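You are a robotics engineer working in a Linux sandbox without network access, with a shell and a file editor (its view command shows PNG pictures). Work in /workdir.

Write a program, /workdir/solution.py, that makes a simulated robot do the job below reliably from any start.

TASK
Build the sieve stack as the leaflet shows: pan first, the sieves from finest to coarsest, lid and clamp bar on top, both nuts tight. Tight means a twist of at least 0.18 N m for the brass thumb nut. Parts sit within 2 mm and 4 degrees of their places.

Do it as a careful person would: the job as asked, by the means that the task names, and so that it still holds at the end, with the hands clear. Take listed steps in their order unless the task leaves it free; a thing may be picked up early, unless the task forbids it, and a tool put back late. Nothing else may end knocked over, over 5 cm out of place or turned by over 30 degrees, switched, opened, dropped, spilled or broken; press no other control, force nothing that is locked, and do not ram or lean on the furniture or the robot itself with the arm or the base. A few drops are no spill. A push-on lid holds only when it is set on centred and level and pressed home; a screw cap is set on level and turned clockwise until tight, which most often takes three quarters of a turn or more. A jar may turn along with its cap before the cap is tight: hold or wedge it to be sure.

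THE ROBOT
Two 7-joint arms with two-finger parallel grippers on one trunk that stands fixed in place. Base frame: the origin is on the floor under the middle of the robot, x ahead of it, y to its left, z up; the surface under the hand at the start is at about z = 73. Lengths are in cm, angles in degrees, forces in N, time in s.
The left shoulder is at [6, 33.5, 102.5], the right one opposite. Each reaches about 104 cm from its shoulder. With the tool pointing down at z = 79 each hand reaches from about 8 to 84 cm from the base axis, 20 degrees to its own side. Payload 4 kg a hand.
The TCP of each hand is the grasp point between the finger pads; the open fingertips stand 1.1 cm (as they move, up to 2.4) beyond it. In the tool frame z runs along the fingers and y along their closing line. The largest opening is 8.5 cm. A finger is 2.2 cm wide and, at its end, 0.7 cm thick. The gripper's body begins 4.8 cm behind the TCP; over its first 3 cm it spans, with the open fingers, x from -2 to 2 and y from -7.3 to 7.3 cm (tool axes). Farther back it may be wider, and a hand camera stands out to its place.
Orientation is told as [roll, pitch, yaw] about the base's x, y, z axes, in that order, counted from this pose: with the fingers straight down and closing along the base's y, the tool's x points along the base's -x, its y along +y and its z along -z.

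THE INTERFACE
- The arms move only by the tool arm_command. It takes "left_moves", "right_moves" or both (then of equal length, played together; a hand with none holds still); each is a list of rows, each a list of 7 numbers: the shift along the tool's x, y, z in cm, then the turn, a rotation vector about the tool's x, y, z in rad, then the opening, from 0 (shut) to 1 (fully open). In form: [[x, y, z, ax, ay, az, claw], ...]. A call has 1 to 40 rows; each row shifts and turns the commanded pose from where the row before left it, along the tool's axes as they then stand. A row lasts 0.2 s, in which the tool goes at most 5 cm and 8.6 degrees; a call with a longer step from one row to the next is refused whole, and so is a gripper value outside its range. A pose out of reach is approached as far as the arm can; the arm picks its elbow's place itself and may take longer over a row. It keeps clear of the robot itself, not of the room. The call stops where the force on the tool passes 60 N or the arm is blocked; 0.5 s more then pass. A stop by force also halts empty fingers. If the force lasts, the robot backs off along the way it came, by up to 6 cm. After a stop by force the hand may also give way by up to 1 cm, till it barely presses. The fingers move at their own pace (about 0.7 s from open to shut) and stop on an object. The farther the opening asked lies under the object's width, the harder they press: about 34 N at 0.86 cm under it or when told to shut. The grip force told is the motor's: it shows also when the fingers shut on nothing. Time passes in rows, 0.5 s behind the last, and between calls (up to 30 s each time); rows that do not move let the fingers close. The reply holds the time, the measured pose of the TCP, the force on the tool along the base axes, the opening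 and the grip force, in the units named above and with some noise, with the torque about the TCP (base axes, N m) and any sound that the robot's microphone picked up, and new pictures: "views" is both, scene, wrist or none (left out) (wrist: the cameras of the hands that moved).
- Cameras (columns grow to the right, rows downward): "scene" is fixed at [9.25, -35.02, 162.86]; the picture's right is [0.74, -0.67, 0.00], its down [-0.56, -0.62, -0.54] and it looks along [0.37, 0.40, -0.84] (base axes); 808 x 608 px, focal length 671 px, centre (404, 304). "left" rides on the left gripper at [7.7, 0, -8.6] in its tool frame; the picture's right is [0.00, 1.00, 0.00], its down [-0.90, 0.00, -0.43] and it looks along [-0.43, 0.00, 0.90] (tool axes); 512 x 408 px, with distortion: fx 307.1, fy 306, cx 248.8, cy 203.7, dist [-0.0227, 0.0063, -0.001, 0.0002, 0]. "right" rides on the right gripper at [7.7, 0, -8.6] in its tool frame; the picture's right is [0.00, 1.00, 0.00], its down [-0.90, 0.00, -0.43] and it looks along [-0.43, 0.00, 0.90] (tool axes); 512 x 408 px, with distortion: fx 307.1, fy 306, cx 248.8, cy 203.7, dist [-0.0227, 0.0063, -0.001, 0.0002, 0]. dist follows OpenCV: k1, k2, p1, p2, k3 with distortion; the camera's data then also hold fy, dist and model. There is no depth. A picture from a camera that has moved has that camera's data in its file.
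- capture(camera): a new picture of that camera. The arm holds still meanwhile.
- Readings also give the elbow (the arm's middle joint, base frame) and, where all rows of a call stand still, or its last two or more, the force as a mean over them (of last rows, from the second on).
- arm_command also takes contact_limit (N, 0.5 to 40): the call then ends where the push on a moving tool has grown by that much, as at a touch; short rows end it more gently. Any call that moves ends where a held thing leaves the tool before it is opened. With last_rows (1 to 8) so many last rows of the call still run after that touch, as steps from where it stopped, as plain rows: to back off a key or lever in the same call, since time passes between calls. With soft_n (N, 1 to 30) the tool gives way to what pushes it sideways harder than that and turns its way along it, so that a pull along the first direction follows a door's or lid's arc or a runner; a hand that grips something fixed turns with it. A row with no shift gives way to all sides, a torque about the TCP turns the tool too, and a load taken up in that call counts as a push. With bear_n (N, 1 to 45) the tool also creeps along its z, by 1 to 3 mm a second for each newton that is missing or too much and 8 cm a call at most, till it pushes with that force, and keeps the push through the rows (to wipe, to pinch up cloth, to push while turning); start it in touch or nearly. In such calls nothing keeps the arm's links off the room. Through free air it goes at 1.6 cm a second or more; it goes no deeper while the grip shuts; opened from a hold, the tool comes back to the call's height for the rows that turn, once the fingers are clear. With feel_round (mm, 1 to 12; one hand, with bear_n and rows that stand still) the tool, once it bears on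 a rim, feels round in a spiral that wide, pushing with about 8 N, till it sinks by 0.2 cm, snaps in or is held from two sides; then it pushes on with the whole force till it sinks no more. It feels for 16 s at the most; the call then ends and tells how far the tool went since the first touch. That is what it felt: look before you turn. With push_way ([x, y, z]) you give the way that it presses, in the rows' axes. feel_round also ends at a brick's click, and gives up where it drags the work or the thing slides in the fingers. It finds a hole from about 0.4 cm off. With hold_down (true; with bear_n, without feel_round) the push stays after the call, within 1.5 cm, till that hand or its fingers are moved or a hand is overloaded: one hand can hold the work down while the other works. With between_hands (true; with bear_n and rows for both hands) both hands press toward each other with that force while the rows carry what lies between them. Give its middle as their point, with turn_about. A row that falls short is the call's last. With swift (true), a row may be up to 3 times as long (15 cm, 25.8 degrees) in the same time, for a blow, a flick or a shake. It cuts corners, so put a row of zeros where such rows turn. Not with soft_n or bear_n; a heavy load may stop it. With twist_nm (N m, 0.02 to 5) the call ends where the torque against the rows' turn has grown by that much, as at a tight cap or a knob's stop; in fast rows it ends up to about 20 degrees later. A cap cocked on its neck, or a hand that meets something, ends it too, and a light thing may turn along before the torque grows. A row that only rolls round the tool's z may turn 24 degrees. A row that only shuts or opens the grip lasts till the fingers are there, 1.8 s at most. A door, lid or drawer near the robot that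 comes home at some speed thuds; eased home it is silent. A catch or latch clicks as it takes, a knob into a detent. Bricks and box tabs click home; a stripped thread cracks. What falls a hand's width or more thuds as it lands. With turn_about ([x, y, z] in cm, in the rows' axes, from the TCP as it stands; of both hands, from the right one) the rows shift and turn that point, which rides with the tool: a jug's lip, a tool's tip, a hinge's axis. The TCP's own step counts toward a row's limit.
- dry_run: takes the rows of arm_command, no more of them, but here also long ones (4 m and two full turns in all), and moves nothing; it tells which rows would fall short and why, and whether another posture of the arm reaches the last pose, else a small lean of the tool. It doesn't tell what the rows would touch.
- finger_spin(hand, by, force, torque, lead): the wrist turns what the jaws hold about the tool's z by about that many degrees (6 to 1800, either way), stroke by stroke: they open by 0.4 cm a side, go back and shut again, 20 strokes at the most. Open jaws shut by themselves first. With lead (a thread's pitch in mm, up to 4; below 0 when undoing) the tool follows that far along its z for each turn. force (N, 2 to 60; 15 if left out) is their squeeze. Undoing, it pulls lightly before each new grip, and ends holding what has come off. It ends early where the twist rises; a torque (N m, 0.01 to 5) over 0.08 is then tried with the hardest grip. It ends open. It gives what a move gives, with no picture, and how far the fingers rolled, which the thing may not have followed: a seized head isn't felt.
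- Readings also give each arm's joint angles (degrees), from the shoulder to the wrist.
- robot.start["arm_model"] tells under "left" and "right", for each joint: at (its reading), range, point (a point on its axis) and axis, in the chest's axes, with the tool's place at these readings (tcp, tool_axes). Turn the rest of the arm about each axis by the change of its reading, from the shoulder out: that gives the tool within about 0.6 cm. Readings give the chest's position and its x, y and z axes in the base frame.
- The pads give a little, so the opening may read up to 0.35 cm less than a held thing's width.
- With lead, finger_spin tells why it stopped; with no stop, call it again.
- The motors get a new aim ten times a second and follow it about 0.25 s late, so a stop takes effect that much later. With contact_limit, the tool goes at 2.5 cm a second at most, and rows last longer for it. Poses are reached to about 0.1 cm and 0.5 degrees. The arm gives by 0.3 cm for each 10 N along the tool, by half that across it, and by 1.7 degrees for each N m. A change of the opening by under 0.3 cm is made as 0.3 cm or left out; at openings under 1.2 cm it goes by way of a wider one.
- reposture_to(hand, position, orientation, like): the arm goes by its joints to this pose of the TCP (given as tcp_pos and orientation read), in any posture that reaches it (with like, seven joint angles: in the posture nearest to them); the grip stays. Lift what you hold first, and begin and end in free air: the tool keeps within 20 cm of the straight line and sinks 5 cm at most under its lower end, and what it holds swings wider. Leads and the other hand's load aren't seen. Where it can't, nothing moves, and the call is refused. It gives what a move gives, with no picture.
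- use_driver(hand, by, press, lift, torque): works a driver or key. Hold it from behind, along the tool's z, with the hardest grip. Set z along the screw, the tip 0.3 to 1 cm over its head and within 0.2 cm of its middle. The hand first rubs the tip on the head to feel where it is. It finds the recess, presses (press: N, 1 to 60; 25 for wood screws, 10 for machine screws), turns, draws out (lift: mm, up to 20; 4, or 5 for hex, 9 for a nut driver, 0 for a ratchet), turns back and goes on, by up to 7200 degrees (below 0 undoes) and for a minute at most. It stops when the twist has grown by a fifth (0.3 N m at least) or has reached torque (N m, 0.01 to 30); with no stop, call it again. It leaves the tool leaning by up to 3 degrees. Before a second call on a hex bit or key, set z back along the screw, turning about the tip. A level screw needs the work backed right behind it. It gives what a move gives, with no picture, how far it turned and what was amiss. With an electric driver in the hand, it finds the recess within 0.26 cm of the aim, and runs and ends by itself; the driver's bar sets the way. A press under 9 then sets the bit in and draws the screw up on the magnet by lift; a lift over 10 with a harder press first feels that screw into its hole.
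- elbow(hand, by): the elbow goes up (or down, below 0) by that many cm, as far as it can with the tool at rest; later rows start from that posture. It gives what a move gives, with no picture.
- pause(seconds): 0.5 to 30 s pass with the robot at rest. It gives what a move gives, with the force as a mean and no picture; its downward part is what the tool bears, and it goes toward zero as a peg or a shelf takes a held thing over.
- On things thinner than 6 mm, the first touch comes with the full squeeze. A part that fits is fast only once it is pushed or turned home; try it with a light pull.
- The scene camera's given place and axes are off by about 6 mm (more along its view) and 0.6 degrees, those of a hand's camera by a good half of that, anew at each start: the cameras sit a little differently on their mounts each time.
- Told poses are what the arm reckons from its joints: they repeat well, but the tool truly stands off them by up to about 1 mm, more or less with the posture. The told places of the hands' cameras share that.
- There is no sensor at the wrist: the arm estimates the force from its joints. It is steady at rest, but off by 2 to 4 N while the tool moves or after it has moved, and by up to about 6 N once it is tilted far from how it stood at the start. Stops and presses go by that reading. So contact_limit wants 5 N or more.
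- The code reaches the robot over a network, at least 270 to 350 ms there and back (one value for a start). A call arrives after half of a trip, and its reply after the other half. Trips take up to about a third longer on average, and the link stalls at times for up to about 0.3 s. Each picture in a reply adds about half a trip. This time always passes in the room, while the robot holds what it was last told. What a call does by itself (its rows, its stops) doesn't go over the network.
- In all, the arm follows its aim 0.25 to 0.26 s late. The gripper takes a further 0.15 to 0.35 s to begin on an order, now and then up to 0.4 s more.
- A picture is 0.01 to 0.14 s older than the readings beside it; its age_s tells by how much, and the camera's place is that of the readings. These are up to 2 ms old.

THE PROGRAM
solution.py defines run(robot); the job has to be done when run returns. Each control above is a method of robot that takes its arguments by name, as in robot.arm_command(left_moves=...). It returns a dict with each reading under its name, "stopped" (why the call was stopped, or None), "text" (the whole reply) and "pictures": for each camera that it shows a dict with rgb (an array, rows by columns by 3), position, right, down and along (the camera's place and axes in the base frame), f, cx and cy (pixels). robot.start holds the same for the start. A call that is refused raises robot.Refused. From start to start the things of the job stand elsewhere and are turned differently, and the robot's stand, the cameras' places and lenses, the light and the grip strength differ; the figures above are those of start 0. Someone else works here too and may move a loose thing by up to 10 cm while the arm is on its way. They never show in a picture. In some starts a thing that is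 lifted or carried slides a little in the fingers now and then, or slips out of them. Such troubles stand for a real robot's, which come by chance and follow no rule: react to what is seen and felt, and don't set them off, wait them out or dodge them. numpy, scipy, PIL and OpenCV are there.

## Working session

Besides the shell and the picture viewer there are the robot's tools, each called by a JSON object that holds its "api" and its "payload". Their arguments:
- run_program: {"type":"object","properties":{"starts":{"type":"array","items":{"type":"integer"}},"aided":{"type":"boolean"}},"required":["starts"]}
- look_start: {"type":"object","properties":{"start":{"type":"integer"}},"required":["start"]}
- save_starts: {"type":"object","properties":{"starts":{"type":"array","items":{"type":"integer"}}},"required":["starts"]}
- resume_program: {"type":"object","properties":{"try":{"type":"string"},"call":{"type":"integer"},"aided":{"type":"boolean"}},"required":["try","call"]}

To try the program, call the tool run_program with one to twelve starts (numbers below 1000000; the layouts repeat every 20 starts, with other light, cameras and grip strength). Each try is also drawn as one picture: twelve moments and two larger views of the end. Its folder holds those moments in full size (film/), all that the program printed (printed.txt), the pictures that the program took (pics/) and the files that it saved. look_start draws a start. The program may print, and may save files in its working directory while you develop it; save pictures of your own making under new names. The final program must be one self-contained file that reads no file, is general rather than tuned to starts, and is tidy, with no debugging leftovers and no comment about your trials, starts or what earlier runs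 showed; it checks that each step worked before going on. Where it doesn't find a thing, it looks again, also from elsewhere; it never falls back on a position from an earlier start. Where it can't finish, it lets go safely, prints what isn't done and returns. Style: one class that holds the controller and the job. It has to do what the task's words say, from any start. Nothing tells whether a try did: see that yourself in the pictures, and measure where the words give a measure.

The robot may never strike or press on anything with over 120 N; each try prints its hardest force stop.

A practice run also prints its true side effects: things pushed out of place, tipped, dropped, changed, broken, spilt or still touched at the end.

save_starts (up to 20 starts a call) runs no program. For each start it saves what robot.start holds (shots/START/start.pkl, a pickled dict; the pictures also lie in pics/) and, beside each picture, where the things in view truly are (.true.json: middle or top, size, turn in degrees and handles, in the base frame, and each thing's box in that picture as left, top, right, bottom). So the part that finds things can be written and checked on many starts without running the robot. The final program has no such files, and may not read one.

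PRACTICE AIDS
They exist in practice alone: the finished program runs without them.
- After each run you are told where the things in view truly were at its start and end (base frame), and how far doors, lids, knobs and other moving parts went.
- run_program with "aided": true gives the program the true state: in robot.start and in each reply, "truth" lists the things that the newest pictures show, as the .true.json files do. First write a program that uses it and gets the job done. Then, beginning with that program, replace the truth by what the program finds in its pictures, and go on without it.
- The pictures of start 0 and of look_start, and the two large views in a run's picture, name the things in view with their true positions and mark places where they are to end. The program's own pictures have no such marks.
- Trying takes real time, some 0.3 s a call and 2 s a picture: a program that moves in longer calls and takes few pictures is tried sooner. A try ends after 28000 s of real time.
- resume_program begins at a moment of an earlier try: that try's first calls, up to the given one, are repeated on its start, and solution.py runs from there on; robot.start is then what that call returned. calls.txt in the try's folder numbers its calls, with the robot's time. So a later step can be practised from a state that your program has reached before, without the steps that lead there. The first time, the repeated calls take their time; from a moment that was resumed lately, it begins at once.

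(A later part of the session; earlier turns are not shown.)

```bash
cd /workdir && cat dev/p3*.py dev/p4*.py
```

```text
# ---------------------------------------------------------------- the things of the job

POST_Y, STUD_TOP = 6.4, 19.8
PLATE = box((-5.5, 5.5), (-8.5, 8.5), (0.0, 2.2))
BEAM = box((-7.98, 7.98), (-1.3, 1.3), (0.0, 1.17))
PLANK = box((-12.0, 12.0), (-36.0, 36.0), (-1.0, 0.0))

BASE = shape([PLATE] + [cylinder(radius, low, high, y=y) for y in (-POST_Y, POST_Y)
                        for radius, low, high in ((0.645, 2.2, 17.5), (0.39, 17.5, 19.7), (0.3, 19.7, STUD_TOP))],
             box_edges(PLATE, low_too=False) + rims((3.69, 2.2))
             + [rim for y in (-POST_Y, POST_Y) for rim in rims((0.645, 2.2), (0.645, 17.5), (0.3, STUD_TOP), y=y)])
BOARD = shape([PLANK], box_edges(PLANK, low_too=False))
TABLE = shape([box((-200.0, 200.0), (-200.0, 200.0), (-30.0, 0.0))])
LEAFLET = shape([box((-0.3, 6.0), (-21.5, 21.5), (0.0, 30.0))])

# The loose parts.
#   paint    points on the faces that have its colour
#   leans    the ways it may lie, as (degrees, in how many directions)
#   pinch    the point between the pads, which close along y; it lies depth beyond the TCP
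#   floor    the height under which the fingertips may not go
#   slants   how far the tool may lean about the closing line; slides: how far it may hold off the pinch
#   entry    how far it goes down into its seat; play: how far off it may be and still go in
RING_SOLIDS = [cylinder(3.6, 0.0, 0.77), cylinder(3.96, 0.77, 3.4, bore=3.7), cylinder(3.7, 0.77, 0.96)]
RING_RIMS = rims((3.96, 3.4), (3.7, 3.4), (3.96, 0.77), (3.7, 0.96), (3.6, 0.0))
RING_TRAITS = dict(paint=np.vstack(rims((3.83, 3.4), (3.96, 1.5), (3.96, 2.7), (3.7, 1.7), (3.7, 2.7))),
                   leans=((0, 1), (13, 4)), pinch=(0.0, 3.745, 2.5), depth=1.7, floor=1.3, width=0.5, opening=3.0,
                   slants=(0, 9, 18, 27), slides=(0,), entry=0.7, play=0.15)
PAN = shape(RING_SOLIDS, RING_RIMS, **RING_TRAITS)
SIEVE = shape(RING_SOLIDS, RING_RIMS + rims((3.4, 0.96)), **RING_TRAITS)
LID = shape([cylinder(3.6, 0.0, 0.77), cylinder(3.93, 0.77, 1.1), cylinder(1.375, 1.1, 2.38)],
            rims((3.93, 1.1), (1.375, 1.1), (1.375, 2.38), (3.6, 0.0)),
            paint=np.vstack(rims((3.4, 1.1), (2.2, 1.1), (3.0, 0.0))),
            leans=((0, 1), (13, 4)), pinch=(0.0, 0.0, 1.9), depth=1.8, floor=1.35, width=2.75, opening=5.5,
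            slants=(0, 9, 18, 27), slides=(0,), entry=0.7, play=0.15)
BAR = shape([BEAM], box_edges(BEAM) + [circle(0.42, z, x) for x in (-POST_Y, POST_Y) for z in (0.0, 1.17)],
            paint=np.vstack([line((-5.5, y, z), (5.5, y, z)) for y, z in ((0, 0), (0, 1.17), (-1.3, 0.6), (1.3, 0.6))]),
            leans=((0, 1), (7, 4)), pinch=(0.0, 0.0, 0.85), depth=1.8, floor=0.28, width=2.6, opening=4.5,
            slants=(0, 9, 18, 27), slides=(0, 2, 3.3), entry=2.3, play=0.12)
NUT = shape([cylinder(1.5, 0.0, 0.31), cylinder(1.1, 0.31, 0.67), cylinder(1.5, 0.67, 1.9), cylinder(1.2, 1.9, 2.0)],
            rims((1.5, 0.0), (1.5, 0.31), (1.5, 0.67), (1.5, 1.9), (0.39, 2.0), (0.39, 0.0)),
            paint=np.vstack(rims((0.9, 0.0), (0.9, 2.0), (1.5, 1.3))),
            leans=((0, 1), (26, 6), (90, 12), (180, 1)), pinch=(0.0, 0.0, 1.05), depth=1.8, floor=0.3, width=3.0,
            opening=5.0, slants=(0, 15, 30, 45, 60, 75, 90, 135), slides=(0,), entry=0.3, play=0.08)

# The stack from the bottom up: each part's name, shape, colour, and its place in the frame of the base.
STACK = [("pan", PAN, "grey", shift(z=1.5)),
         ("finest sieve", SIEVE, "blue", shift(z=4.2)),
         ("fine sieve", SIEVE, "green", shift(z=6.9)),
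         ("medium sieve", SIEVE, "gold", shift(z=9.6)),
         ("coarse sieve", SIEVE, "red", shift(z=12.3)),
         ("lid", LID, "grey", shift(z=15.0)),
         ("clamp bar", BAR, "grey", shift(z=17.5) @ turn("z", 90)),
         ("left nut", NUT, "gold", shift(0.0, POST_Y, 19.5)),
         ("right nut", NUT, "gold", shift(0.0, -POST_Y, 19.5))]
NUT_TRAVEL, THREAD_PITCH = 0.8, 0.125

# Log ratios red/green and blue/green, counted from those of the wooden table.
COLOURS = {"wood": (0.02, 0.0), "grey": (-0.17, 0.25), "blue": (-0.67, 0.79), "green": (-0.82, -0.27),
           "red": (1.0, 0.1), "gold": (0.07, -0.75)}
GRID = 0.4
GRID_X, GRID_Y = np.meshgrid(np.arange(14.0, 100.0, GRID), np.arange(-70.0, 70.0, GRID), indexing="ij")


def thing(name, body, colour="grey", seat=None, place=None):
    """Something on the table. grip is its pose in the frame of the tool that holds it."""
    return SimpleNamespace(name=name, body=body, colour=colour, seat=seat, pose=place, grip=None, views=[], done=False)


def middle(body, place):
    return carry(place, (body.low + body.high) / 2)


def lowest(body, place):
    return carry(place, body.edges[:, :3])[:, 2].min()


# ---------------------------------------------------------------- finding them

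def log_ratios(colours):
    logs = np.log(colours + 6.0)
    return logs[..., [0, 2]] - logs[..., 1:2]


def colour_share(view, points, colour):
    """For each point, from 0 to 1, how surely the view shows that colour there."""
    ratios = log_ratios(sample(view.image, project(view, points)[0][None])[0]) - view.wood
    distances = {name: np.linalg.norm(ratios - centre, axis=1) for name, centre in COLOURS.items()}
    own = distances.pop(colour)
    return np.clip(0.5 + (np.min(list(distances.values()), axis=0) - own) / 0.15, 0.0, 1.0)


def seen_cells(view, height, others=()):
    """The cells of the plan that the view shows at a height, and their points."""
    points = np.stack([GRID_X, GRID_Y, np.full_like(GRID_X, height)], -1).reshape(-1, 3)
    cells = np.flatnonzero(in_sight(view, points, others))
    cells = cells[::len(cells) // 32000 + 1]
    return cells, points[cells]


def wood_colour(views):
    """The colour that most of the table has in these views."""
    colours = []
    for view in views:
        points = seen_cells(view, TABLE_Z)[1]
        if len(points):
            colours.append(sample(view.image, project(view, points)[0][None])[0])
    ratios = log_ratios(np.vstack(colours))
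    return np.median(ratios[ratios[:, 1] <= np.percentile(ratios[:, 1], 75)], axis=0)


def colour_plan(views, colour, height, others=()):
    """The table from above: how much of a colour the views show in each cell, and how well they see it."""
    total, weight = np.zeros(GRID_X.size), np.zeros(GRID_X.size)
    for view in views:
        cells, points = seen_cells(view, height, others)
        if len(cells):
            rays = view.camera[:3, 3] - points
            steepness = (rays[:, 2] / np.linalg.norm(rays, axis=1)) ** 4
            total[cells] += steepness * colour_share(view, points, colour)
            weight[cells] += steepness
    return (total / np.maximum(weight, 1e-9)).reshape(GRID_X.shape), (weight > 0).reshape(GRID_X.shape) * 1.0


def stencil(body, yaw, behind):
    """The body's outline from above and a band round it, as masks on the plan's grid."""
    count = int((np.abs([body.low[:2], body.high[:2]]).max() + 5.0) / GRID)
    x, y = np.meshgrid(*[np.arange(-count, count + 1) * GRID] * 2, indexing="ij")
    points = carry(turn("z", -yaw), np.stack([x, y, np.full_like(x, 0.9)], -1))
    gap = gap_to(body.solids, points)
    return (gap < 0.1) * 1.0, ((gap > 0.7) & (gap < 2.2) & (behind | (points[..., 0] < 0))) * 1.0


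def outline_peaks(plan, body, yaws, allowed, count, behind=True):
    """The places and turns at which the body's outline matches the plan best."""
    colour, seen = plan
    best, best_yaw = np.full(colour.shape, -1.0), np.zeros(colour.shape)
    for yaw in yaws:
        means = []
        for mask in stencil(body, yaw, behind):
            cover = cv2.filter2D(seen, -1, mask, borderType=cv2.BORDER_CONSTANT)
            found = cv2.filter2D(colour, -1, mask, borderType=cv2.BORDER_CONSTANT)
            means.append(found / np.maximum(cover, 0.6 * mask.sum()))
        match = np.where(allowed, means[0] - means[1], -1.0)
        best_yaw[match > best] = yaw
        best = np.maximum(best, match)
    peaks = []
    while len(peaks) < count and best.max() > 0.08:
        cell = np.unravel_index(best.argmax(), best.shape)
        peaks.append((shift(GRID_X[cell], GRID_Y[cell]) @ turn("z", best_yaw[cell]), best[cell]))
        best[np.hypot(GRID_X - GRID_X[cell], GRID_Y - GRID_Y[cell]) < 3.5] = -1.0
    return peaks


def best_fit(body, guesses, views, others=(), stiffness=FREE, keep=3):
    """The best of the fits that begin at the guesses."""
    rough = sorted((fit(body, guess, views, others, COARSE, stiffness) for guess in guesses), key=lambda r: -r[1])
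    return max((fit(body, place, views, others, FINE, stiffness) for place, _ in rough[:keep]), key=lambda r: r[1])


def find_base(views):
    """The base's likeliest pose and how well it matches."""
    plan = colour_plan(views, "grey", TABLE_Z + 3.0)
    peaks = outline_peaks(plan, BASE, range(-90, 90, 6), plan[1] > 0, 5)
    guesses = [shift(z=TABLE_Z + 1.0) @ place for place, _ in peaks]
    return best_fit(BASE, guesses, views, stiffness=LEVEL) if guesses else (None, 0.0)


def find_leaflet(views, base):
    """The pose of the leaflet that leans behind the base, or None where the views do not show it."""
    plan = colour_plan(views, "grey", TABLE_Z, [base])
    foot = shape([box((0.0, 3.0), (-21.0, 21.0), (0.0, 1.0))])
    peaks = outline_peaks(plan, foot, range(-32, 33, 2), GRID_X > base.pose[0, 3] + 12.0, 1, behind=False)
    return shift(z=TABLE_Z) @ peaks[0][0] @ turn("y", 27) if peaks and peaks[0][1] > 0.4 else None


def lying_guesses(body, spot, leans):
    """Poses in which the body may lie over a spot; leans lists (degrees, in how many directions)."""
    guesses = []
    for lean, count in leans:
        for heading in np.arange(count) * 360.0 / count:
            place = spot @ turn((math.cos(math.radians(heading)), math.sin(math.radians(heading)), 0.0), lean)
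            place = place @ shift(*-middle(body, np.eye(4)))
            guesses.append(shift(z=TABLE_Z + (0.1 if lean % 90 else 0.7) - lowest(body, place)) @ place)
    return guesses


def shows_colour(part, place, views):
    """The share of the part's painted faces that has its colour in the views."""
    shares = []
    for view in views:
        points = part.body.paint[:, :3]
        eye = carry(inverse(place), view.camera[:3, 3])
        points = carry(place, points[~hidden(part.body.solids, eye, points, -0.02)])
        points = points[in_sight(view, points)]
        shares += list(colour_share(view, points, part.colour)) if len(points) else []
    return sum(shares) / (len(shares) + 5)


def views_of(place, views, count):
    """The views that show a place best."""
    showing = [view for view in views if in_sight(view, place[None, :3, 3] + UP)[0]]
    return sorted(showing, key=lambda view: np.linalg.norm(view.camera[:3, 3] - place[:3, 3]))[:count]


def find_part(part, views, others, allowed):
    """The part's pose and how well it matches, searched for over the allowed cells of the plan."""
    plan = colour_plan(views, part.colour, TABLE_Z + 0.7 + 0.6 * part.body.high[2], others[:1])
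    for other in others:
        cells = np.stack([GRID_X, GRID_Y, np.full_like(GRID_X, middle(other.body, other.pose)[2])], -1)
        cells = carry(inverse(other.pose), cells)
        cells[..., 2] = 0.85
        allowed = allowed & (gap_to(other.body.solids, cells) > 0.7 * part.body.high[1])
    best = None, 0.0
    peaks = outline_peaks(plan, part.body, range(-90, 90, 6) if part.body is BAR else [0], allowed, 3)
    for spot, match in peaks:
        near = views_of(shift(z=TABLE_Z + 1.0) @ spot, views, 4)
        if match < 0.5 * peaks[0][1] or not near:
            continue
        place, score = best_fit(part.body, lying_guesses(part.body, spot, part.body.leans), near, others)
        if score > best[1] and abs(lowest(part.body, place) - TABLE_Z - 0.5) < 1.2 and shows_colour(part, place, near) > 0.3:
            best = place, score
    return best


def settled(body, place, score, views, others):
    """The fit laid flat on the board or the table, if that matches about as well as the free one."""
    lean = 90.0 * round(tilt(place) / 90.0)
    if abs(tilt(place) - lean) > 14.0:
        return place, score
    axis = place[:3, 2] * (1, 1, 0) if lean == 90.0 else UP * math.cos(math.radians(lean))
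    centre = middle(body, place)
    flat = shift(*centre) @ align(place[:3, 2], axis) @ shift(*-centre) @ place
    height = lowest(body, flat) - TABLE_Z
    if not -0.6 < height < 1.6:
        return place, score
    flat, flat_score = fit(body, shift(z=(height > 0.5) - height) @ flat, views, others, FINE, RESTING)
    return (flat, flat_score) if flat_score > score - 0.04 else (place, score)
# ---------------------------------------------------------------- reach, clearance and routes

SIDE = {"left": 1, "right": -1}
OTHER = {"left": "right", "right": "left"}
UPPER_ARM, FOREARM, HAND_LENGTH = 42.08, 31.44, 30.95
DOWN = turn("y", 180)
HAND_BODY = [cylinder(3.8, -14.0, -10.0), cylinder(4.7, -35.0, -14.0), box((-5.4, -3.0), (-1.5, 1.5), (-12.0, -8.3)),
             box((3.5, 9.8), (-1.25, 1.25), (-12.2, -8.3)), box((3.5, 7.2), (-4.55, 4.55), (-16.5, -14.2))]
IDLE_HAND = shape([cylinder(11.0, -36.0, 3.0)])
COMFORT = 1.5


@functools.lru_cache(maxsize=None)
def hand_cloud(width):
    """Points on the hand's surface in the tool's frame."""
    return skin(finger_solids(width) + HAND_BODY)


def shoulder(hand):
    return np.array([6.0, 33.5 * SIDE[hand], 102.5])


def posture(hand, tools):
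    """For each tool pose, with the elbow up: how far the wrist is from the shoulder, its bend and its roll."""
    line_out = tools[:, :3, 3] - HAND_LENGTH * tools[:, :3, 2] - shoulder(hand)
    reach = np.linalg.norm(line_out, axis=1)
    axis = unit(line_out)
    along = (UPPER_ARM ** 2 - FOREARM ** 2 + reach ** 2) / (2 * reach)
    lifted = np.array([-0.2, 0.2 * SIDE[hand], 1.0])
    lifted = unit(lifted - (axis @ lifted)[:, None] * axis) * np.sqrt(np.maximum(UPPER_ARM ** 2 - along ** 2, 0))[:, None]
    forearm = np.einsum("nij,ni->nj", tools[:, :3, :3], unit((reach - along)[:, None] * axis - lifted))
    return reach, np.degrees(np.arccos(np.clip(forearm[:, 2], -1, 1))), np.degrees(np.arctan2(forearm[:, 1], forearm[:, 0]))


def strain(hand, tools):
    """How awkward each tool pose is for the arm; infinite where it cannot take it."""
    reach, bend, roll = posture(hand, tools)
    cost = ((np.maximum(reach - 68.0, 0) / 2.5) ** 2 + (np.maximum(30.0 - reach, 0) / 2.5) ** 2
            + (np.maximum(bend - 95.0, 0) / 8.0) ** 2 + (np.maximum(np.abs(roll) - 95.0, 0) / 25.0) ** 2)
    return np.where((reach < 72.8) & (reach > 25.5) & (bend < 112.0) & (np.abs(roll) < 155.0), cost, np.inf)


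def within_reach(hand, tool):
    """The tool pose, drawn level toward the shoulder as far as the arm needs."""
    line_out = tool[:3, 3] - HAND_LENGTH * tool[:3, 2] - shoulder(hand)
    excess = np.linalg.norm(line_out[:2]) - math.sqrt(max(71.0 ** 2 - line_out[2] ** 2, 0.0))
    return shift(*(-max(excess, 0.0) * unit(line_out[:2]))) @ tool


def clearances(cloud, tools, obstacles):
    """The gap, up to COMFORT, that the cloud keeps from each obstacle at each tool pose."""
    result = np.empty((len(tools), len(obstacles)))
    for index, other in enumerate(obstacles):
        local = (inverse(other.pose) @ tools).astype(np.float32)
        points = local[:, :3, :3] @ cloud.T.astype(np.float32) + local[:, :3, 3:]
        near = np.ones(points[:, 0].shape, bool)
        for axis in range(3):
            near &= (points[:, axis] > other.body.low[axis] - COMFORT) & (points[:, axis] < other.body.high[axis] + COMFORT)
        gaps = np.full(near.shape, COMFORT)
        gaps[near] = gap_to(other.body.solids, points.transpose(0, 2, 1)[near])
        result[:, index] = np.minimum(gaps.min(1), COMFORT)
    return result


def awkwardness(hand, stations, cloud, obstacles):
    """The cost of each option; stations lists, for each point of the motion, one tool pose an option."""
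    cost = np.max([strain(hand, tools) for tools in stations], axis=0)
    able = np.isfinite(cost)
    if able.any():
        gaps = np.min([clearances(cloud, tools[able], obstacles) for tools in stations], axis=0)
        below = np.array([other.body is TABLE or other.body is BOARD for other in obstacles])
        gaps = np.where(below, np.minimum(4.0 * gaps + 0.3, COMFORT), gaps)
        cost[able] += np.where(gaps.min(1) < 0.1, np.inf, (2.0 * (COMFORT - gaps) ** 2).sum(1))
    return cost


def viewpoint(target, distance, yaw, pitch=0.0, roll=0.0):
    """A tool pose whose camera has the target in plain view, clear of the fingers."""
    rotation = turn("z", yaw) @ turn("y", pitch) @ turn("x", roll) @ DOWN
    spot = CAMERA_MOUNT[:3, 3] + distance * np.array([-0.3, 0.0, 0.954])
    return shift(*(np.asarray(target) - carry(rotation, spot))) @ rotation


def to_state(tool):
    """A tool pose as place, lean from the vertical and spin, in which routes run straight."""
    lean = align(-UP, tool[:3, 2])
    level = lean.T @ tool @ DOWN
    return np.r_[tool[:3, 3], rotation_vector(lean)[:2], math.atan2(level[1, 0], level[0, 0])]


def from_states(states):
    tools = np.tile(np.eye(4), (len(states), 1, 1))
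    lean = Rotation.from_rotvec(np.c_[states[:, 3:5], np.zeros(len(states))])
    tools[:, :3, :3] = (lean * Rotation.from_rotvec(states[:, 5:] * UP)).as_matrix() @ DOWN[:3, :3]
    tools[:, :3, 3] = states[:, :3]
    return tools


def leg(start, end, step, parts=1):
    """Tool poses from one state to another, so many parts a row."""
    change = end - start
    count = parts * max(1, math.ceil(np.linalg.norm(change[:3]) / step),
                        math.ceil(math.degrees(np.linalg.norm(change[3:5]) + abs(change[5])) / 8.2))
    return from_states(start + change * np.arange(1, count + 1)[:, None] / count)


def straight(start, end, step=4.5):
    """Tool poses, one a row, along the short way between two poses."""
    first, last = to_state(start), to_state(end)
    last[5] -= math.tau * round((last[5] - first[5]) / math.tau)
    return list(leg(first, last, step))


def routes(hand, start, roll, goal, cloud, obstacles):
    """Clear ways from a tool pose, at which the wrist has that roll, to another; the shortest first."""
    first, last = to_state(start), to_state(goal)
    rolls = np.unwrap(posture(hand, np.r_[[start], leg(first, last, 3.0)])[2], period=360.0)
    last[5] -= math.tau * round((rolls[-1] + 360.0 * round((roll - rolls[0]) / 360.0)) / 360.0)

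    def corners(tool, state, back, floor):
        aside = shift(-back) @ tool
        above = shift(z=max(floor - carry(tool, cloud)[:, 2].min(), 0.0)) @ aside
        return [np.r_[place[:3, 3], state[3:]] for place in (aside, within_reach(hand, above))]

    options = []
    for floor, leave, arrive in itertools.product((7.0, 12.0, 17.0, 23.0), (0.0, 8.0), (0.0, 8.0)):
        states = ([first] + corners(start, first, leave, TABLE_Z + floor)
                  + corners(goal, last, arrive, TABLE_Z + floor)[::-1] + [last])
        legs = [(a, b) for a, b in zip(states, states[1:]) if np.abs(a - b).max() > 1e-9] or [(first, last)]
        options.append((round(sum(np.linalg.norm((a - b)[:3]) + 2.0 for a, b in legs), 6), legs))
    needed = np.minimum(clearances(cloud, np.array([start, goal]), obstacles).min(0) - 0.1, COMFORT - 0.3)
    for _, legs in sorted(dict(options).items()):
        tools = np.concatenate([leg(a, b, 4.5, parts=3) for a, b in legs])
        if (clearances(cloud, tools, obstacles) >= needed).all():
            path = []
            for a, b in legs:
                path += path[-1:] + list(leg(a, b, 4.5))
            yield path


def rows_along(start, tools, width):
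    """The rows of arm_command that lead from a tool pose through the others."""
    steps = [inverse(a) @ b for a, b in zip([start] + list(tools), tools)]
    return [[*map(float, step[:3, 3]), *map(float, rotation_vector(step)), min(width / 8.5, 1.0)] for step in steps]
```

```bash
cd /workdir && cat dev/p5*.py dev/p6*.py
```

```text
# ---------------------------------------------------------------- holding and setting down

APPROACH, HOVER = 6.0, 1.5


def spun(body, place):
    """The poses in which the body fills the same room."""
    return np.array([place @ turn("z", heading) for heading in range(0, 360, 180 if body is BAR else 15)])


def either_way(values):
    return sorted({*values, *(-value for value in values)})


def holds(body, slants):
    """The tool's poses in the body's frame, each with the cost of its slant and slide."""
    tips = skin(finger_solids(body.width)[::6])
    sides = (0, 180) if body.pinch[1] else (0,)
    for slant, slide, side in itertools.product(either_way(slants), either_way(body.slides), sides):
        hold = shift(slide) @ shift(*body.pinch) @ turn("y", slant) @ turn("z", side) @ DOWN @ shift(z=-body.depth)
        raised = max(body.floor - carry(hold, tips)[:, 2].min(), 0.0) if abs(slant) < 70 else 0.3
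        yield 0.05 * abs(slant) + 0.3 * abs(slide), shift(z=raised) @ hold


def grasp_cloud(body):
    """Points on the hand as it is open round the body, and on its fingers as they hold it."""
    return np.vstack([hand_cloud(body.opening), skin(finger_solids(body.width)[::6])])


def pick_costs(hand, body, tools, obstacles):
    return awkwardness(hand, [tools, tools @ shift(z=-APPROACH)], grasp_cloud(body), obstacles)


def best_place(hand, body, hold, target, obstacles):
    """The cost and the pose of the best of the target's places for a body that is held so."""
    tools = target.places @ hold
    stations = [tools, shift(z=body.entry + HOVER) @ tools]
    stations += [target.places @ turn("z", -angle) @ hold for angle in target.screwing]
    costs = awkwardness(hand, stations, grasp_cloud(body), obstacles) + target.costs
    return costs.min(), target.places[costs.argmin()]


def best_grasp(hand, part, slants, target, obstacles):
    """The best way for the hand to take the part to the target: its cost, the part's pose turned so that
    the pads close along its y, and the tool's pose in that frame."""
    places = spun(part.body, part.pose)
    options = []
    for cost, hold in holds(part.body, slants):
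        costs = cost + pick_costs(hand, part.body, places @ hold, obstacles)
        options.append((costs.min(), places[costs.argmin()], hold))
    best = np.inf, None, None
    for cost, place, hold in sorted(options, key=lambda option: option[0]):
        if cost < best[0]:
            cost += best_place(hand, part.body, hold, target, obstacles)[0]
            best = min(best, (cost, place, hold), key=lambda option: option[0])
    return best


def seat_target(body, seat):
    """The poses in which a body sits in its seat."""
    return SimpleNamespace(places=spun(body, seat), costs=0.0, screwing=(90, 180) if body is NUT else ())


def rest_target(body, spot):
    """The poses in which a body may be set down on a spot. A nut rights itself from a lean, or is laid on its side."""
    leans = {0: 0.0, 15: 0.5, -15: 0.5, 30: 1.5, -30: 1.5, 90: 8.0, -90: 8.0} if body is NUT else {0: 0.0}
    places, costs = [], []
    for lean, cost in leans.items():
        place = turn("y", lean) @ shift(*-middle(body, np.eye(4)))
        place = shift(z=-lowest(body, place)) @ place
        places += [spot @ turn("z", heading) @ place for heading in range(0, 360, 30)]
        costs += [cost] * 12
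    return SimpleNamespace(places=np.array(places), costs=np.array(costs), screwing=())


def grip_in_view(body, grip, view):
    """The pose of a held body in the tool's frame by the view, and how well it matches."""
    before = view.tool @ grip
    place, score = fit(body, before, [view], (), FINE, HELD, before)
    guesses = [before @ shift(*body.pinch) @ shift(z=-drop) @ turn("y", lean) @ inverse(shift(*body.pinch))
               for lean in (0, -12, 12, -25, 25) for drop in (0.0, 0.5)]
    slid, slid_score = max((fit(body, guess, [view], (), COARSE + FINE, SLID, guess) for guess in guesses),
                           key=lambda result: result[1])
    if slid_score > score + 0.08:
        place, score = slid, slid_score
    return inverse(view.tool) @ place, score
# ---------------------------------------------------------------- the controller and the job

HOME_Z = TABLE_Z + 33.0
USUAL_JOINTS = [10.0, 11.0, -10.0, 92.0, 2.0, 78.0, 133.0]
TIGHTENING_TORQUE = 0.3


class SieveStacker:
    """Builds the sieve stack with both hands, steered by the hand cameras."""

    def __init__(self, robot):
        self.robot = robot
        self.readings = dict(robot.start)
        self.offset = {hand: np.zeros(3) for hand in SIDE}
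        self.bias = {hand: np.zeros(3) for hand in SIDE}
        self.mount = {hand: np.eye(4) for hand in SIDE}
        self.wood = {}
        self.aim = {hand: self.measured(hand) for hand in SIDE}
        self.opening = {hand: 8.5 for hand in SIDE}
        self.load = {hand: None for hand in SIDE}
        self.table = thing("table", TABLE, place=shift(z=TABLE_Z))
        self.base, self.board, self.leaflet = thing("base", BASE), thing("board", BOARD), thing("leaflet", LEAFLET)
        self.parts = [thing(*entry) for entry in STACK]

    # ------------------------------------------------------------ moving

    def measured(self, hand):
        """The tool's pose by the newest readings."""
        angles = self.readings[hand + "_orientation"]
        place = np.array(self.readings[hand + "_tcp_pos"]) + self.bias[hand]
        return pose(Rotation.from_euler("xyz", angles, degrees=True).as_matrix(), place) @ DOWN

    def wrist_roll(self, hand):
        return -SIDE[hand] * self.readings[hand + "_joint angles"][6]

    def command(self, control, **arguments):
        reply = getattr(self.robot, control)(**arguments)
        self.readings.update(reply)
        return reply

    def move(self, hand, tools, width=None, look=False, **options):
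        """Takes the tool through the poses, one a row. The reply tells whether it arrived, and may hold a view."""
        if width is not None:
            self.opening[hand] = width
        rows = rows_along(self.aim[hand], list(tools) + [tools[-1]] * look, self.opening[hand])
        while rows:
            batch, rows = rows[:40], rows[40:]
            if look and not rows:
                options["views"] = "wrist"
            reply = self.command("arm_command", **{hand + "_moves": batch}, **options)
            if reply["stopped"]:
                break
        reply["view"] = self.view_of(hand, reply) if "views" in options else None
        reached = self.measured(hand)
        error = np.r_[reached[:3, 3] - tools[-1][:3, 3], rotation_vector(reached @ inverse(tools[-1]))]
        astray = reply["stopped"] or np.linalg.norm(error[:3]) > 0.5 or np.linalg.norm(error[3:]) > 0.03
        self.aim[hand] = reached if astray or "bear_n" in options else nudge(tools[-1], 0.4 * error)
        reply["arrived"] = not astray
        return reply

    def go(self, hand, goal, step=4.5, **options):
        """Moves the tool straight to a pose, by so many cm a row."""
        return self.move(hand, straight(self.aim[hand], goal, step), **options)

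    def rise(self, hand, height, **options):
        return self.go(hand, shift(z=height) @ self.aim[hand], 1.5, **options)

    def set_fingers(self, hand, width):
        self.move(hand, [self.aim[hand]], width)

    def obstacles(self, hand, but=None):
        idle = thing("hand", IDLE_HAND, place=self.aim[OTHER[hand]])
        things = [self.table, self.board, self.base, self.leaflet, idle] + self.parts
        return [other for other in things if other.pose is not None and other is not but]

    def travel(self, hand, goal, width=None, look=False):
        """Moves the hand and its load to a pose by a clear way; None where it does not get there."""
        load = self.load[hand]
        widths = {round(self.readings[hand + "_width"] * 2) / 2} | ({width} if width else set())
        clouds = [hand_cloud(one) for one in widths] + ([carry(load.grip, skin(load.body.solids))] if load else [])
        for last_try in (False, True):
            ways = routes(hand, self.aim[hand], self.wrist_roll(hand), goal, np.vstack(clouds),
                          self.obstacles(hand, load))
            ways = list(itertools.islice(ways, 4))
            for path in ways:
                rows = rows_along(self.aim[hand], path[::-(len(path) // 40 + 1)][::-1], self.opening[hand])
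                if "every row is in reach" in self.robot.dry_run(**{hand + "_moves": rows})["text"]:
                    reply = self.move(hand, path, width, look)
                    return reply if reply["arrived"] else None
            if last_try or not ways:
                return None
            self.reposture(hand)

    def home(self, hand):
        return shift(42.0, 20.0 * SIDE[hand], HOME_Z) @ turn("z", 25 * SIDE[hand]) @ DOWN

    def reposture(self, hand):
        """Takes the arm up and into its usual posture."""
        above = shift(z=max(HOME_Z - self.aim[hand][2, 3], 0.0)) @ self.aim[hand]
        self.go(hand, within_reach(hand, above), 2.0)
        try:
            self.command("reposture_to", hand=hand, position=self.home(hand)[:3, 3].tolist(),
                         orientation=[0.0, 0.0, 25.0 * SIDE[hand]], like=USUAL_JOINTS)
        except self.robot.Refused:
            return
        self.aim[hand] = self.measured(hand)

    def parking(self, hand):
        x, y = self.base.pose[:2, 3]
        return shift(min(x - 6.0, 42.0), y + 34.0 * SIDE[hand], TABLE_Z + 27.0) @ turn("z", 90 * SIDE[hand]) @ DOWN

    def park(self, hand):
        """Takes the hand out of the other's way."""
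        if np.linalg.norm((self.parking(hand) - self.aim[hand])[:3, 3]) > 3.0:
            if not self.travel(hand, self.parking(hand)):
                self.reposture(hand)
                self.travel(hand, self.parking(hand))

    # ------------------------------------------------------------ looking

    def view_of(self, hand, reply):
        view = make_view(reply["pictures"][hand], hand, reply[hand + "_width"])
        self.calibrated(view)
        self.bias[hand] = view.tool[:3, 3] - reply[hand + "_tcp_pos"]
        return view

    def calibrated(self, view):
        """Puts the view's camera where it truly is."""
        told = shift(*self.offset[view.hand]) @ view.told
        view.camera, view.tool = told @ self.mount[view.hand], told @ inverse(CAMERA_MOUNT)
        view.wood = self.wood.get(view.hand)

    def view_costs(self, hand, tools):
        return awkwardness(hand, [np.array(tools)], hand_cloud(8.5), self.obstacles(hand))

    def look_from(self, hand, tools):
        """A view from each of the poses that the hand can get to."""
        views = []
        for tool in (within_reach(hand, tool) for tool in tools):
            if np.isfinite(self.view_costs(hand, [tool])[0]):
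                reply = self.travel(hand, tool, 8.5, look=True)
                if reply:
                    views.append(reply["view"])
        return views

    def look_at(self, hand, target, distance, count):
        """Views of a point from several sides."""
        tools = np.array([viewpoint(target, distance, SIDE[hand] * yaw, pitch, roll) for yaw in range(0, 181, 30)
                          for pitch, roll in ((0, 0), (-20, 0), (20, 0), (0, 20), (0, -20))])
        costs = self.view_costs(hand, tools)
        rays = unit((tools @ CAMERA_MOUNT)[:, :3, 3] - target)
        views = []
        while len(views) < count and np.isfinite(costs.min()):
            turning = np.abs(posture(hand, tools)[2] - self.wrist_roll(hand))
            best = np.argmin(costs + turning / 60.0)
            views += self.look_from(hand, [tools[best]])
            costs += np.maximum(45.0 - np.degrees(np.arccos(np.minimum(rays @ rays[best], 1.0))), 0.0) / 5.0
            costs[best] = np.inf
        return views
```

```bash
cd /workdir && cat dev/p7*.py dev/p8*.py dev/p9*.py 2>/dev/null; cat dev/harness.py; cat dev/build.sh dev/tr.sh dev/ed.py
```

```text
    def locate_base(self):
        """Finds the base from high up, well enough to move round it."""
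        best = None, 0.0
        for spots in ((), ((54.0, 14.0), (36.0, 8.0), (50.0, 34.0))):
            for hand in sorted(SIDE, key=lambda one: -abs(self.aim[one][1, 3])):
                if self.readings[hand + "_joint angles"][1] < 0:
                    self.reposture(hand)
                tools = [pose(self.home(hand)[:3, :3], (x, y * SIDE[hand], HOME_Z)) for x, y in spots]
                views = self.look_from(hand, tools + [self.home(hand)])
                if views:
                    self.learn_wood(hand, views)
                    best = max(best, find_base(views), key=lambda result: result[1])
            if best[1] > 0.53:
                break
        if best[1] < 0.4:
            raise RuntimeError("the base was not found")
        self.place_base(best[0])

    def place_base(self, place):
        self.base.pose = pose(place[:3, :3], (*place[:2, 3], TABLE_Z + 1.0))
        self.board.pose = self.base.pose @ shift(3.0)

    def learn_wood(self, hand, views):
        self.wood[hand] = wood_colour(views)
        for view in views:
            self.calibrated(view)

    def calibrate(self, hand, first):
        """Measures how the hand's camera sits from views of the base, and ties the hand's frame to the base."""
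        side, centre = SIDE[hand], self.base.pose[:3, 3]
        tools = [shift(*centre) @ shift(-5.0, 5.0 * side, 25.0) @ turn("z", side * yaw) @ DOWN
                 for yaw in (30, 90, 150, 210)]
        tools += [viewpoint(centre + 8.0 * UP, distance, side * yaw, pitch, roll) for distance, yaw, pitch, roll in
                  ((27, 150, -20, 0), (30, 100, 0, 20), (27, 60, -20, 0), (30, 60, 20, 0), (30, 30, 0, -20))]
        views = self.look_from(hand, tools)
        error, place, score = fit_mount(self.base, views)
        if len(views) < 4 or score < 0.4:
            raise RuntimeError(f"the {hand} camera could not be calibrated on the base")
        if first:
            self.place_base(place)
        self.mount[hand], self.offset[hand] = error, self.base.pose[:3, 3] - place[:3, 3]
        self.bias[hand] = self.bias[hand] + self.offset[hand]
        self.aim[hand] = shift(*self.offset[hand]) @ self.aim[hand]
        return views

    def survey(self, hand):
        """Views of the hand's half of the table."""
        side, centre = SIDE[hand], self.base.pose[:3, 3]
        return self.look_from(hand, [
            viewpoint(centre + (x, side * y, 1.0), distance, side * yaw, pitch) for x, y, distance, yaw, pitch in
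            ((15, 7, 35, 25, 0), (10, 27, 33, 45, 0), (3, 33, 32, 90, 8), (0, 20, 32, 120, 0))])

    def take_stock(self):
        """Calibrates both cameras and finds the leaflet and the parts."""
        views = []
        for hand in SIDE:
            self.park(OTHER[hand])
            close = self.calibrate(hand, first=not views)
            wide = self.survey(hand)
            self.wood[hand] = wood_colour(wide or close)
            views += close + wide
        for view in views:
            self.calibrated(view)
        self.leaflet.pose = find_leaflet(views, self.base)
        for body, part in itertools.product((SIEVE, LID, PAN, BAR, NUT), self.parts):
            if part.body is body:
                self.find(part, views)
        left, right = self.parts[-2:]
        if left.pose is not None and right.pose is not None and left.pose[1, 3] < right.pose[1, 3]:
            left.pose, left.views, right.pose, right.views = right.pose, right.views, left.pose, left.views

    def neighbours(self, part):
        return [self.base] + [other for other in self.parts if other is not part and other.pose is not None]

    def find(self, part, views):
        """Whether the views show the part somewhere on the table."""
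        x, y = self.base.pose[:2, 3]
        allowed = (np.abs(GRID_X - x - 4.0) < 24.0) & (np.abs(GRID_Y - y) < 54.0)
        if self.leaflet.pose is not None:
            cells = np.stack([GRID_X, GRID_Y, np.full_like(GRID_X, TABLE_Z)], -1)
            allowed &= carry(inverse(self.leaflet.pose), cells)[..., 0] < -1.0
        others = self.neighbours(part)
        place, score = find_part(part, views, others, allowed)
        if score < 0.33:
            return False
        part.views = views_of(place, views, 4)
        part.pose = settled(part.body, place, score, part.views, others)[0]
        return True

    def search(self, part):
        """Looks for a part that is not where it was: first round that place, then over the whole table."""
        spot = self.base.pose[:3, 3] if part.pose is None else part.pose[:3, 3]
        hand = self.nearer_hand(spot)
        part.pose = None
        self.park(OTHER[hand])
        views = self.look_at(hand, (*spot[:2], TABLE_Z + 2.0), 30.0, 2)
        for one in (hand, OTHER[hand]):
            if views and self.find(part, views):
                return
            self.park(OTHER[one])
            views += self.survey(one)
        if not self.find(part, views):
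            raise RuntimeError(f"the {part.name} was not found")

    def nearer_hand(self, point):
        return "left" if point[1] > self.base.pose[1, 3] else "right"

    def track(self, part, views, afresh=False):
        """Refines the part's pose with new views; False where it is no longer there."""
        body, others = part.body, self.neighbours(part)
        place, score = fit(body, part.pose, views, others, COARSE[1:] + FINE)
        if np.linalg.norm(middle(body, place) - middle(body, part.pose)) > 1.0 or score < 0.25:
            return False
        part.views = (views + part.views)[:5]
        guesses = [part.pose]
        if afresh:
            heading = math.degrees(math.atan2(part.pose[1, 0], part.pose[0, 0]))
            guesses += lying_guesses(body, shift(*middle(body, part.pose)[:2]) @ turn("z", heading), body.leans)
        part.pose = settled(body, *best_fit(body, guesses, part.views, others), part.views, others)[0]
        return True

    # ------------------------------------------------------------ taking and setting down

    def free_spot(self, hand, part):
        """A level spot on the board with room for the part."""
        radius = part.body.high[0]
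        spots = np.array([self.base.pose @ shift(x, SIDE[hand] * y) for x in np.arange(radius - 7.0, 13.5 - radius)
                          for y in np.arange(radius + 10.0, 34.5 - radius)])
        room = np.min([gap_to(other.body.solids, carry(inverse(other.pose), spots[:, :3, 3] + UP))
                       for other in self.neighbours(part)], axis=0) - radius
        from_middle = np.linalg.norm(spots[:, :2, 3] - carry(self.base.pose, (3.0, 24.0 * SIDE[hand], 0.0))[:2], axis=1)
        return spots[np.argmax(np.minimum(room, 8.0) - 0.1 * from_middle)]

    def plan(self, part):
        """The hand that is to take the part, the part's pose turned for it, and the tool's pose in that frame."""
        upright = tilt(part.pose) < 3.0
        for direct in (True, False) if upright or part.body is not NUT else (False,):
            options = []
            for hand in SIDE:
                target = (seat_target(part.body, self.base.pose @ part.seat) if direct
                          else rest_target(part.body, self.free_spot(hand, part)))
                slants = (0,) if direct and part.body is NUT else part.body.slants
                obstacles = [other for other in self.obstacles(hand, part) if other.body is not IDLE_HAND]
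                obstacles.append(thing("hand", IDLE_HAND, place=self.parking(OTHER[hand])))
                cost, place, hold = best_grasp(hand, part, slants, target, obstacles)
                across = max(SIDE[hand] * (self.base.pose[1, 3] - part.pose[1, 3]), 0.0)
                options.append((cost + 0.2 * across, hand, place, hold))
            cost, hand, place, hold = min(options, key=lambda option: option[0])
            if np.isfinite(cost):
                return hand, place, hold, direct
        return None

    def pick_up(self, part):
        """Takes the part. Gives the hand that holds it, or None after a failed try."""
        body = part.body
        if body is NUT or tilt(part.pose) > 1.0 or len(part.views) < 2:
            hand = self.nearer_hand(part.pose[:3, 3])
            self.park(OTHER[hand])
            views = self.look_at(hand, middle(body, part.pose), 17.0 if body is NUT else 21.0, 2)
            if views and not self.track(part, views, afresh=True):
                return self.search(part)
        plan = self.plan(part)
        if plan is None:
            return self.search(part)
        hand, part.pose, hold, _ = plan
        self.park(OTHER[hand])
        reply = self.travel(hand, part.pose @ hold @ shift(z=-APPROACH), body.opening, look=True)
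        if not reply or not self.track(part, [reply["view"]]):
            return self.search(part)
        tool = part.pose @ hold
        if not np.isfinite(pick_costs(hand, body, tool[None], self.obstacles(hand, part))[0]):
            return None
        self.go(hand, tool @ shift(z=-APPROACH / 2), 1.5)
        reply = self.go(hand, tool, 0.5, look=True, contact_limit=10.0)
        if reply["arrived"] and self.track(part, [reply["view"]]):
            error = inverse(self.measured(hand)) @ part.pose @ hold
            if np.linalg.norm(error[:3, 3]) < 0.5:
                if body is NUT and abs(error[0, 3]) > 0.06:
                    self.go(hand, self.aim[hand] @ shift(error[0, 3]))
                self.set_fingers(hand, 0.0)
                part.grip, part.views, self.load[hand] = inverse(hold), [], part
                if self.holding(hand) and self.check_grip(hand, self.rise(hand, 4.0, look=True)):
                    return hand
        self.let_go(hand, body.opening)
        return self.search(part)

    def holding(self, hand):
        body = self.load[hand].body
        return abs(self.readings[hand + "_width"] - body.width) < 0.33

    def check_grip(self, hand, reply):
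        """Whether the load is still in the fingers; takes from the reply's view how it sits there."""
        part = self.load[hand]
        if self.holding(hand) and reply and reply["view"]:
            part.grip = grip_in_view(part.body, part.grip, reply["view"])[0]
        part.pose = self.measured(hand) @ part.grip
        return self.holding(hand)

    def let_go(self, hand, width):
        """Opens the fingers and backs off; gives a view of what they held."""
        self.set_fingers(hand, width)
        self.load[hand] = None
        return self.go(hand, self.aim[hand] @ shift(z=-APPROACH), 1.5, look=True)["view"]

    def bring(self, hand, target):
        """Carries the load to just over the best of the target's places, and gives that place; else None."""
        part = self.load[hand]
        for _ in range(3):
            cost, place = best_place(hand, part.body, inverse(part.grip), target, self.obstacles(hand, part))
            if not np.isfinite(cost):
                return None
            over = shift(z=part.body.entry + HOVER) @ place
            reply = self.travel(hand, over @ inverse(part.grip), look=True)
            if not self.check_grip(hand, reply):
                return None
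            error = inverse(over) @ part.pose
            if reply and np.linalg.norm(error[:3, 3]) < 0.6 and tilt(error) < 4.0:
                return place
        return None

    def lower(self, hand, place, start):
        """Lowers the load from a height over the place until it touches; gives how high over the place it is."""
        part = self.load[hand]
        tool = place @ inverse(part.grip)
        self.go(hand, shift(z=start) @ tool, 1.0)
        reply = self.go(hand, shift(z=-0.45) @ tool, 0.18, look=True, contact_limit=7.0)
        self.check_grip(hand, reply)
        return middle(part.body, part.pose)[2] - middle(part.body, place)[2]

    def set_aside(self, hand):
        """Sets the load down on a free spot of the board."""
        part = self.load[hand]
        place = self.bring(hand, rest_target(part.body, self.free_spot(hand, part)))
        if place is not None:
            self.lower(hand, place, 0.8)
        elif self.holding(hand):
            raise RuntimeError(f"no place was found to set the {part.name} down")
        self.let_go(hand, part.body.opening)
        self.search(part)

    # ------------------------------------------------------------ fitting the parts

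    def insert(self, hand, place):
        """Lowers the load into its seat; where it catches on the rim, tries round about."""
        part = self.load[hand]
        for aside in [np.eye(4)] + [turn("z", way) @ shift(1.2 * part.body.play) for way in (0, 180, 60, 240, 120, 300)]:
            height = self.lower(hand, shift(*aside[:3, 3]) @ place, part.body.entry + 0.5)
            if not self.holding(hand):
                return False
            if height < 0.35 and tilt(part.pose) < 3.5:
                return True
            if not self.check_grip(hand, self.rise(hand, part.body.entry + 1.2 - height, look=True)):
                return False
            if not np.isfinite(self.place_cost(hand, place)):
                return False
        return False

    def place_cost(self, hand, place):
        part = self.load[hand]
        target = SimpleNamespace(places=place[None], costs=0.0, screwing=())
        return best_place(hand, part.body, inverse(part.grip), target, self.obstacles(hand, part))[0]

    def start_thread(self, hand, place):
        """Sets the held nut on its stud and turns it until a light pull shows that the thread has caught."""
        nut = self.load[hand]
        for _ in range(3):
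            if angle_between(nut.grip[:3, 2], -UP) > 5.0:
                return False
            tool = place @ inverse(pose(DOWN[:3, :3], nut.grip[:3, 3]))
            self.go(hand, shift(z=NUT.entry + 0.3) @ tool, 0.6)
            self.move(hand, [self.aim[hand]] * 3, bear_n=8.0, feel_round=3.0)
            if not self.holding(hand):
                return False
            axis = self.aim[hand] @ shift(nut.grip[0, 3])
            self.move(hand, [axis @ turn("z", angle) @ shift(-nut.grip[0, 3]) for angle in range(8, 201, 8)], bear_n=5.0)
            seated = self.aim[hand]
            reply = self.go(hand, shift(z=0.6) @ seated, 0.1, contact_limit=6.0)
            if reply["stopped"] and self.holding(hand):
                self.go(hand, seated)
                nut.pose = shift(z=-0.1) @ pose(None, (*axis[:2, 3], place[2, 3]))
                return True
            self.rise(hand, 1.0)
            if not self.check_grip(hand, self.go(hand, shift(z=NUT.entry + HOVER) @ tool, look=True)):
                return False
        return False

    def tighten(self, hand, nut):
        """Screws the nut down until the twist shows that it is tight."""
        self.set_fingers(hand, NUT.width + 1.0)
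        self.load[hand] = None
        state = to_state(self.aim[hand])
        self.go(hand, from_states(np.r_[nut.pose[:2, 3], state[2], 0.0, 0.0, state[5]][None])[0])
        for _ in range(7):
            reply = self.command("finger_spin", hand=hand, by=1800, lead=10 * THREAD_PITCH, torque=TIGHTENING_TORQUE)
            self.aim[hand] = self.measured(hand)
            if "torque asked for" in (reply["stopped"] or ""):
                return True
        return False

    def sits_at(self, part, place, view):
        """Whether the view shows the part at that place."""
        part.pose, others = place, self.neighbours(part)
        seated = fit(part.body, place, [view], others, FINE, RESTING)
        free = fit(part.body, place, [view], others, COARSE + FINE)
        return True

    def install(self, part):
        """Fetches the part and fits it, trying again after whatever goes wrong."""
        seat = self.base.pose @ part.seat
        for _ in range(8):
            if part.pose is None:
                self.search(part)
            hand = self.pick_up(part)
            if hand is None:
                continue
            axial = angle_between(part.grip[:3, 2], -UP) < 5.0 and tilt(part.pose) < 5.0
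            place = self.bring(hand, seat_target(part.body, seat)) if axial or part.body is not NUT else None
            if place is not None and (self.start_thread if part.body is NUT else self.insert)(hand, place):
                if part.body is NUT:
                    if not self.tighten(hand, part):
                        raise RuntimeError(f"the {part.name} does not get tight")
                    place = shift(z=-NUT_TRAVEL) @ place
                if self.sits_at(part, place, self.let_go(hand, part.body.opening)):
                    part.done = True
                    return
            elif self.holding(hand):
                self.set_aside(hand)
            else:
                self.let_go(hand, part.body.opening)
                self.search(part)
        raise RuntimeError(f"the {part.name} could not be fitted")

    def build(self):
        try:
            self.locate_base()
            self.take_stock()
            for part in self.parts:
                self.install(part)
        except (RuntimeError, self.robot.Refused) as trouble:
            print(f"Stopped: {trouble}.")
        self.withdraw()
        missing = [part.name for part in self.parts if not part.done]
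        print("Not done: " + ", ".join(missing) + "." if missing else "The stack is built and both nuts are tight.")

    def withdraw(self):
        """Sets down what a hand still holds and takes both hands clear."""
        for hand in SIDE:
            if self.load[hand]:
                self.go(hand, shift(z=-30.0) @ self.aim[hand], 0.4, contact_limit=7.0)
                self.let_go(hand, self.load[hand].body.opening)
            if self.base.pose is not None:
                self.park(hand)

def run(robot):
    SieveStacker(robot).build()


import pickle, time as _time, traceback, sys as _sys
np.set_printoptions(precision=2,suppress=True,linewidth=200)
_T=open('trace.txt','w'); _depth=[0]; _fits=[]; _S=[None]
def say(*a):
    t=_S[0].readings.get('time_s',0) if _S[0] else 0
    print('%4d %5.0f'%(len(_S[0].robot.log)-1 if _S[0] else 0,t),'  '*_depth[0],*a,file=_T,flush=True)
class Logged:
    def __init__(s,robot):
        s._r=robot; s.log=[]; s.Refused=robot.Refused; s.tag=None; s.truth=[]; s.base=None
        s.start=robot.start
        if 'left_tcp_pos' not in s.start: s.start.update(robot.pause(seconds=.5))
        s.log.append(('start',None,{},dict(s.start)))
    def __getattr__(s,name):
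        f=getattr(s._r,name)
        def call(**k):
            try: r=f(**k)
            except Exception as e:
                say('REFUSED',name,e); raise
            s.log.append((name,s.tag,k,dict(r)))
            if r.get('pictures') and 'truth' in r:
                s.truth=r['truth']
                for t in s.truth:
                    if 'base' in t['name']: s.base=np.array(t['centre'])
            h=k.get('hand') or ('left' if 'left_moves' in k else 'right')
            if name=='dry_run':
                if 'every row is in reach' not in r['text']: say('dry:',r['text'].replace('\n',' | ')[:260])
            else:
                extra={a:b for a,b in r.items() if a not in('text','truth','pictures','stopped','time_s') and not a.startswith(('left_','right_','chest')) and 'allow' not in a}
                if r.get('stopped') or extra or 'bear_n' in k or name!='arm_command':
                    say('>',name,{a:b for a,b in k.items() if 'moves' not in a and a not in('views','like','hand')},'STOP' if r.get('stopped') else '',str(r.get('stopped') or '')[:150],extra or '','F',r[h+'_force'],'w',r[h+'_width'],'p',r[h+'_tcp_pos'])
            return r
        return call
    def save(s): pickle.dump(s.log,open('log.pkl','wb'))
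def _err(s,part):
    if part.pose is None: return 'pose None'
    m=middle(part.body,part.pose); out='at %s tilt %.1f'%(m-s.base.pose[:3,3],tilt(part.pose))
    key={'pan':'bottom pan','lid':'sieve lid','left nut':'brass thumb nut','right nut':'brass thumb nut'}.get(part.name,part.name)
    T=[t for t in s.robot.truth if t['name']==key]
    if T and s.robot.base is not None:
        t=min(T,key=lambda t:np.linalg.norm(m-t['centre'])); c=np.array(t['centre'])-[*s.robot.base[:2],74]
        out+=' | true %s tilt %s err %s'%(c,t['tilt'],m-s.base.pose[:3,3]-c)
    return out
_fit=fit
def fit(*a,**k):
    r=_fit(*a,**k); _fits.append(r); return r
def _wrap(name,head=False,show=None):
    f=getattr(SieveStacker,name)
    def g(s,*a,**k):
        part=next((x for x in a if isinstance(x,SimpleNamespace) and hasattr(x,'seat')),None) or next((s.load[x] for x in a if isinstance(x,str) and x in SIDE),None)
        old=s.robot.tag; s.robot.tag=(name,part and part.name); n=len(_fits)
        if head: say(name,part.name if part else '',*[x for x in a if isinstance(x,str)]); _depth[0]+=1
        try: r=f(s,*a,**k)
        finally:
            s.robot.tag=old
            if head: _depth[0]-=1
        if show: 
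            txt=show(s,part,r,_fits[n:],a)
            if txt: say(name,txt)
        return r
    setattr(SieveStacker,name,g)
for _n in('install','pick_up','search','set_aside','reposture','tighten','start_thread','insert','withdraw','locate_base','take_stock'): _wrap(_n,True)
_wrap('find',show=lambda s,p,r,F,a:'%s %s %.2f %s'%(p.name,r,max([f[1] for f in F]+[0]),_err(s,p) if r else ''))
_wrap('track',show=lambda s,p,r,F,a:'%s first %.2f last %.2f %s'%(r,F[0][1],F[-1][1],_err(s,p)))
_wrap('check_grip',show=lambda s,p,r,F,a:'%s w%.2f sc %.2f/%.2f grip %s lean %.1f %s'%(r,s.readings[a[0]+'_width'],F[0][1] if F else 0,max([f[1] for f in F[1:]]+[0]),p.grip[:3,3],180-tilt(p.grip),_err(s,p)))
_wrap('lower',show=lambda s,p,r,F,a:'height %.2f'%r)
_wrap('plan',show=lambda s,p,r,F,a:'None' if r is None else '%s slant %.0f lean %.0f direct %s'%(r[0],180-tilt(r[2]),180-tilt(r[1]@r[2]),r[3]))
_wrap('travel',show=lambda s,p,r,F,a:'FAILED to %s'%a[1][:3,3] if r is None else '')
_wrap('bring',show=lambda s,p,r,F,a:'FAILED' if r is None else '')
_wrap('calibrate',show=lambda s,p,r,F,a:'%s %d views offset %s base %s true %s'%(a[0],len(r),s.offset[a[0]],s.base.pose[:3,3],s.robot.base))
_wrap('sits_at',show=lambda s,p,r,F,a:'%s '%r+' '.join('%s %.1f %.2f;'%(middle(p.body,f[0])-middle(p.body,a[1]),tilt(f[0]),f[1]) for f in F[:3])+' '+_err(s,p))
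def run(robot):
    t0=_time.time(); robot=Logged(robot); s=_S[0]=SieveStacker(robot)
    try: s.build()
    except Exception: traceback.print_exc(file=_sys.stdout); traceback.print_exc(file=_T)
    say('end wall %.0f'%(_time.time()-t0))
    robot.save(); pickle.dump(dict(mount=s.mount,offset=s.offset,wood=s.wood,base=s.base.pose),open('state.pkl','wb'))
#!/bin/bash
# usage: build.sh [extra files]
cd /workdir; : > solution.py
for f in dev/p[0-9]_*.py; do cat $f >> solution.py; case $f in *p6_*|*p7_*) echo >> solution.py;; *p9_*) ;; *) printf '\n\n' >> solution.py;; esac; done
for f in "$@"; do cat $f >> solution.py; done
python3 -m py_compile solution.py
#!/bin/bash
# compact trace: tr.sh dir [from-pattern]
grep -v "{}   {\"\|10.0}   {\"" $1/trace.txt | sed -n "/${2:-install}/,\$p" | sed -e "s/{\"[a-z]* joints allow[^}]*}//" -e 's/  */ /g' -e 's/\[ /[/g' | cut -c1-${W:-190}
def sub(f,a,b):
    f='/workdir/dev/'+f; s=open(f).read(); assert s.count(a)==1,(f,a,s.count(a)); open(f,'w').write(s.replace(a,b))
def between(f,a,b,new):
    f='/workdir/dev/'+f; s=open(f).read(); i=s.index(a); j=s.index(b,i+1) if b else len(s); open(f,'w').write(s[:i]+new+s[j:])
```

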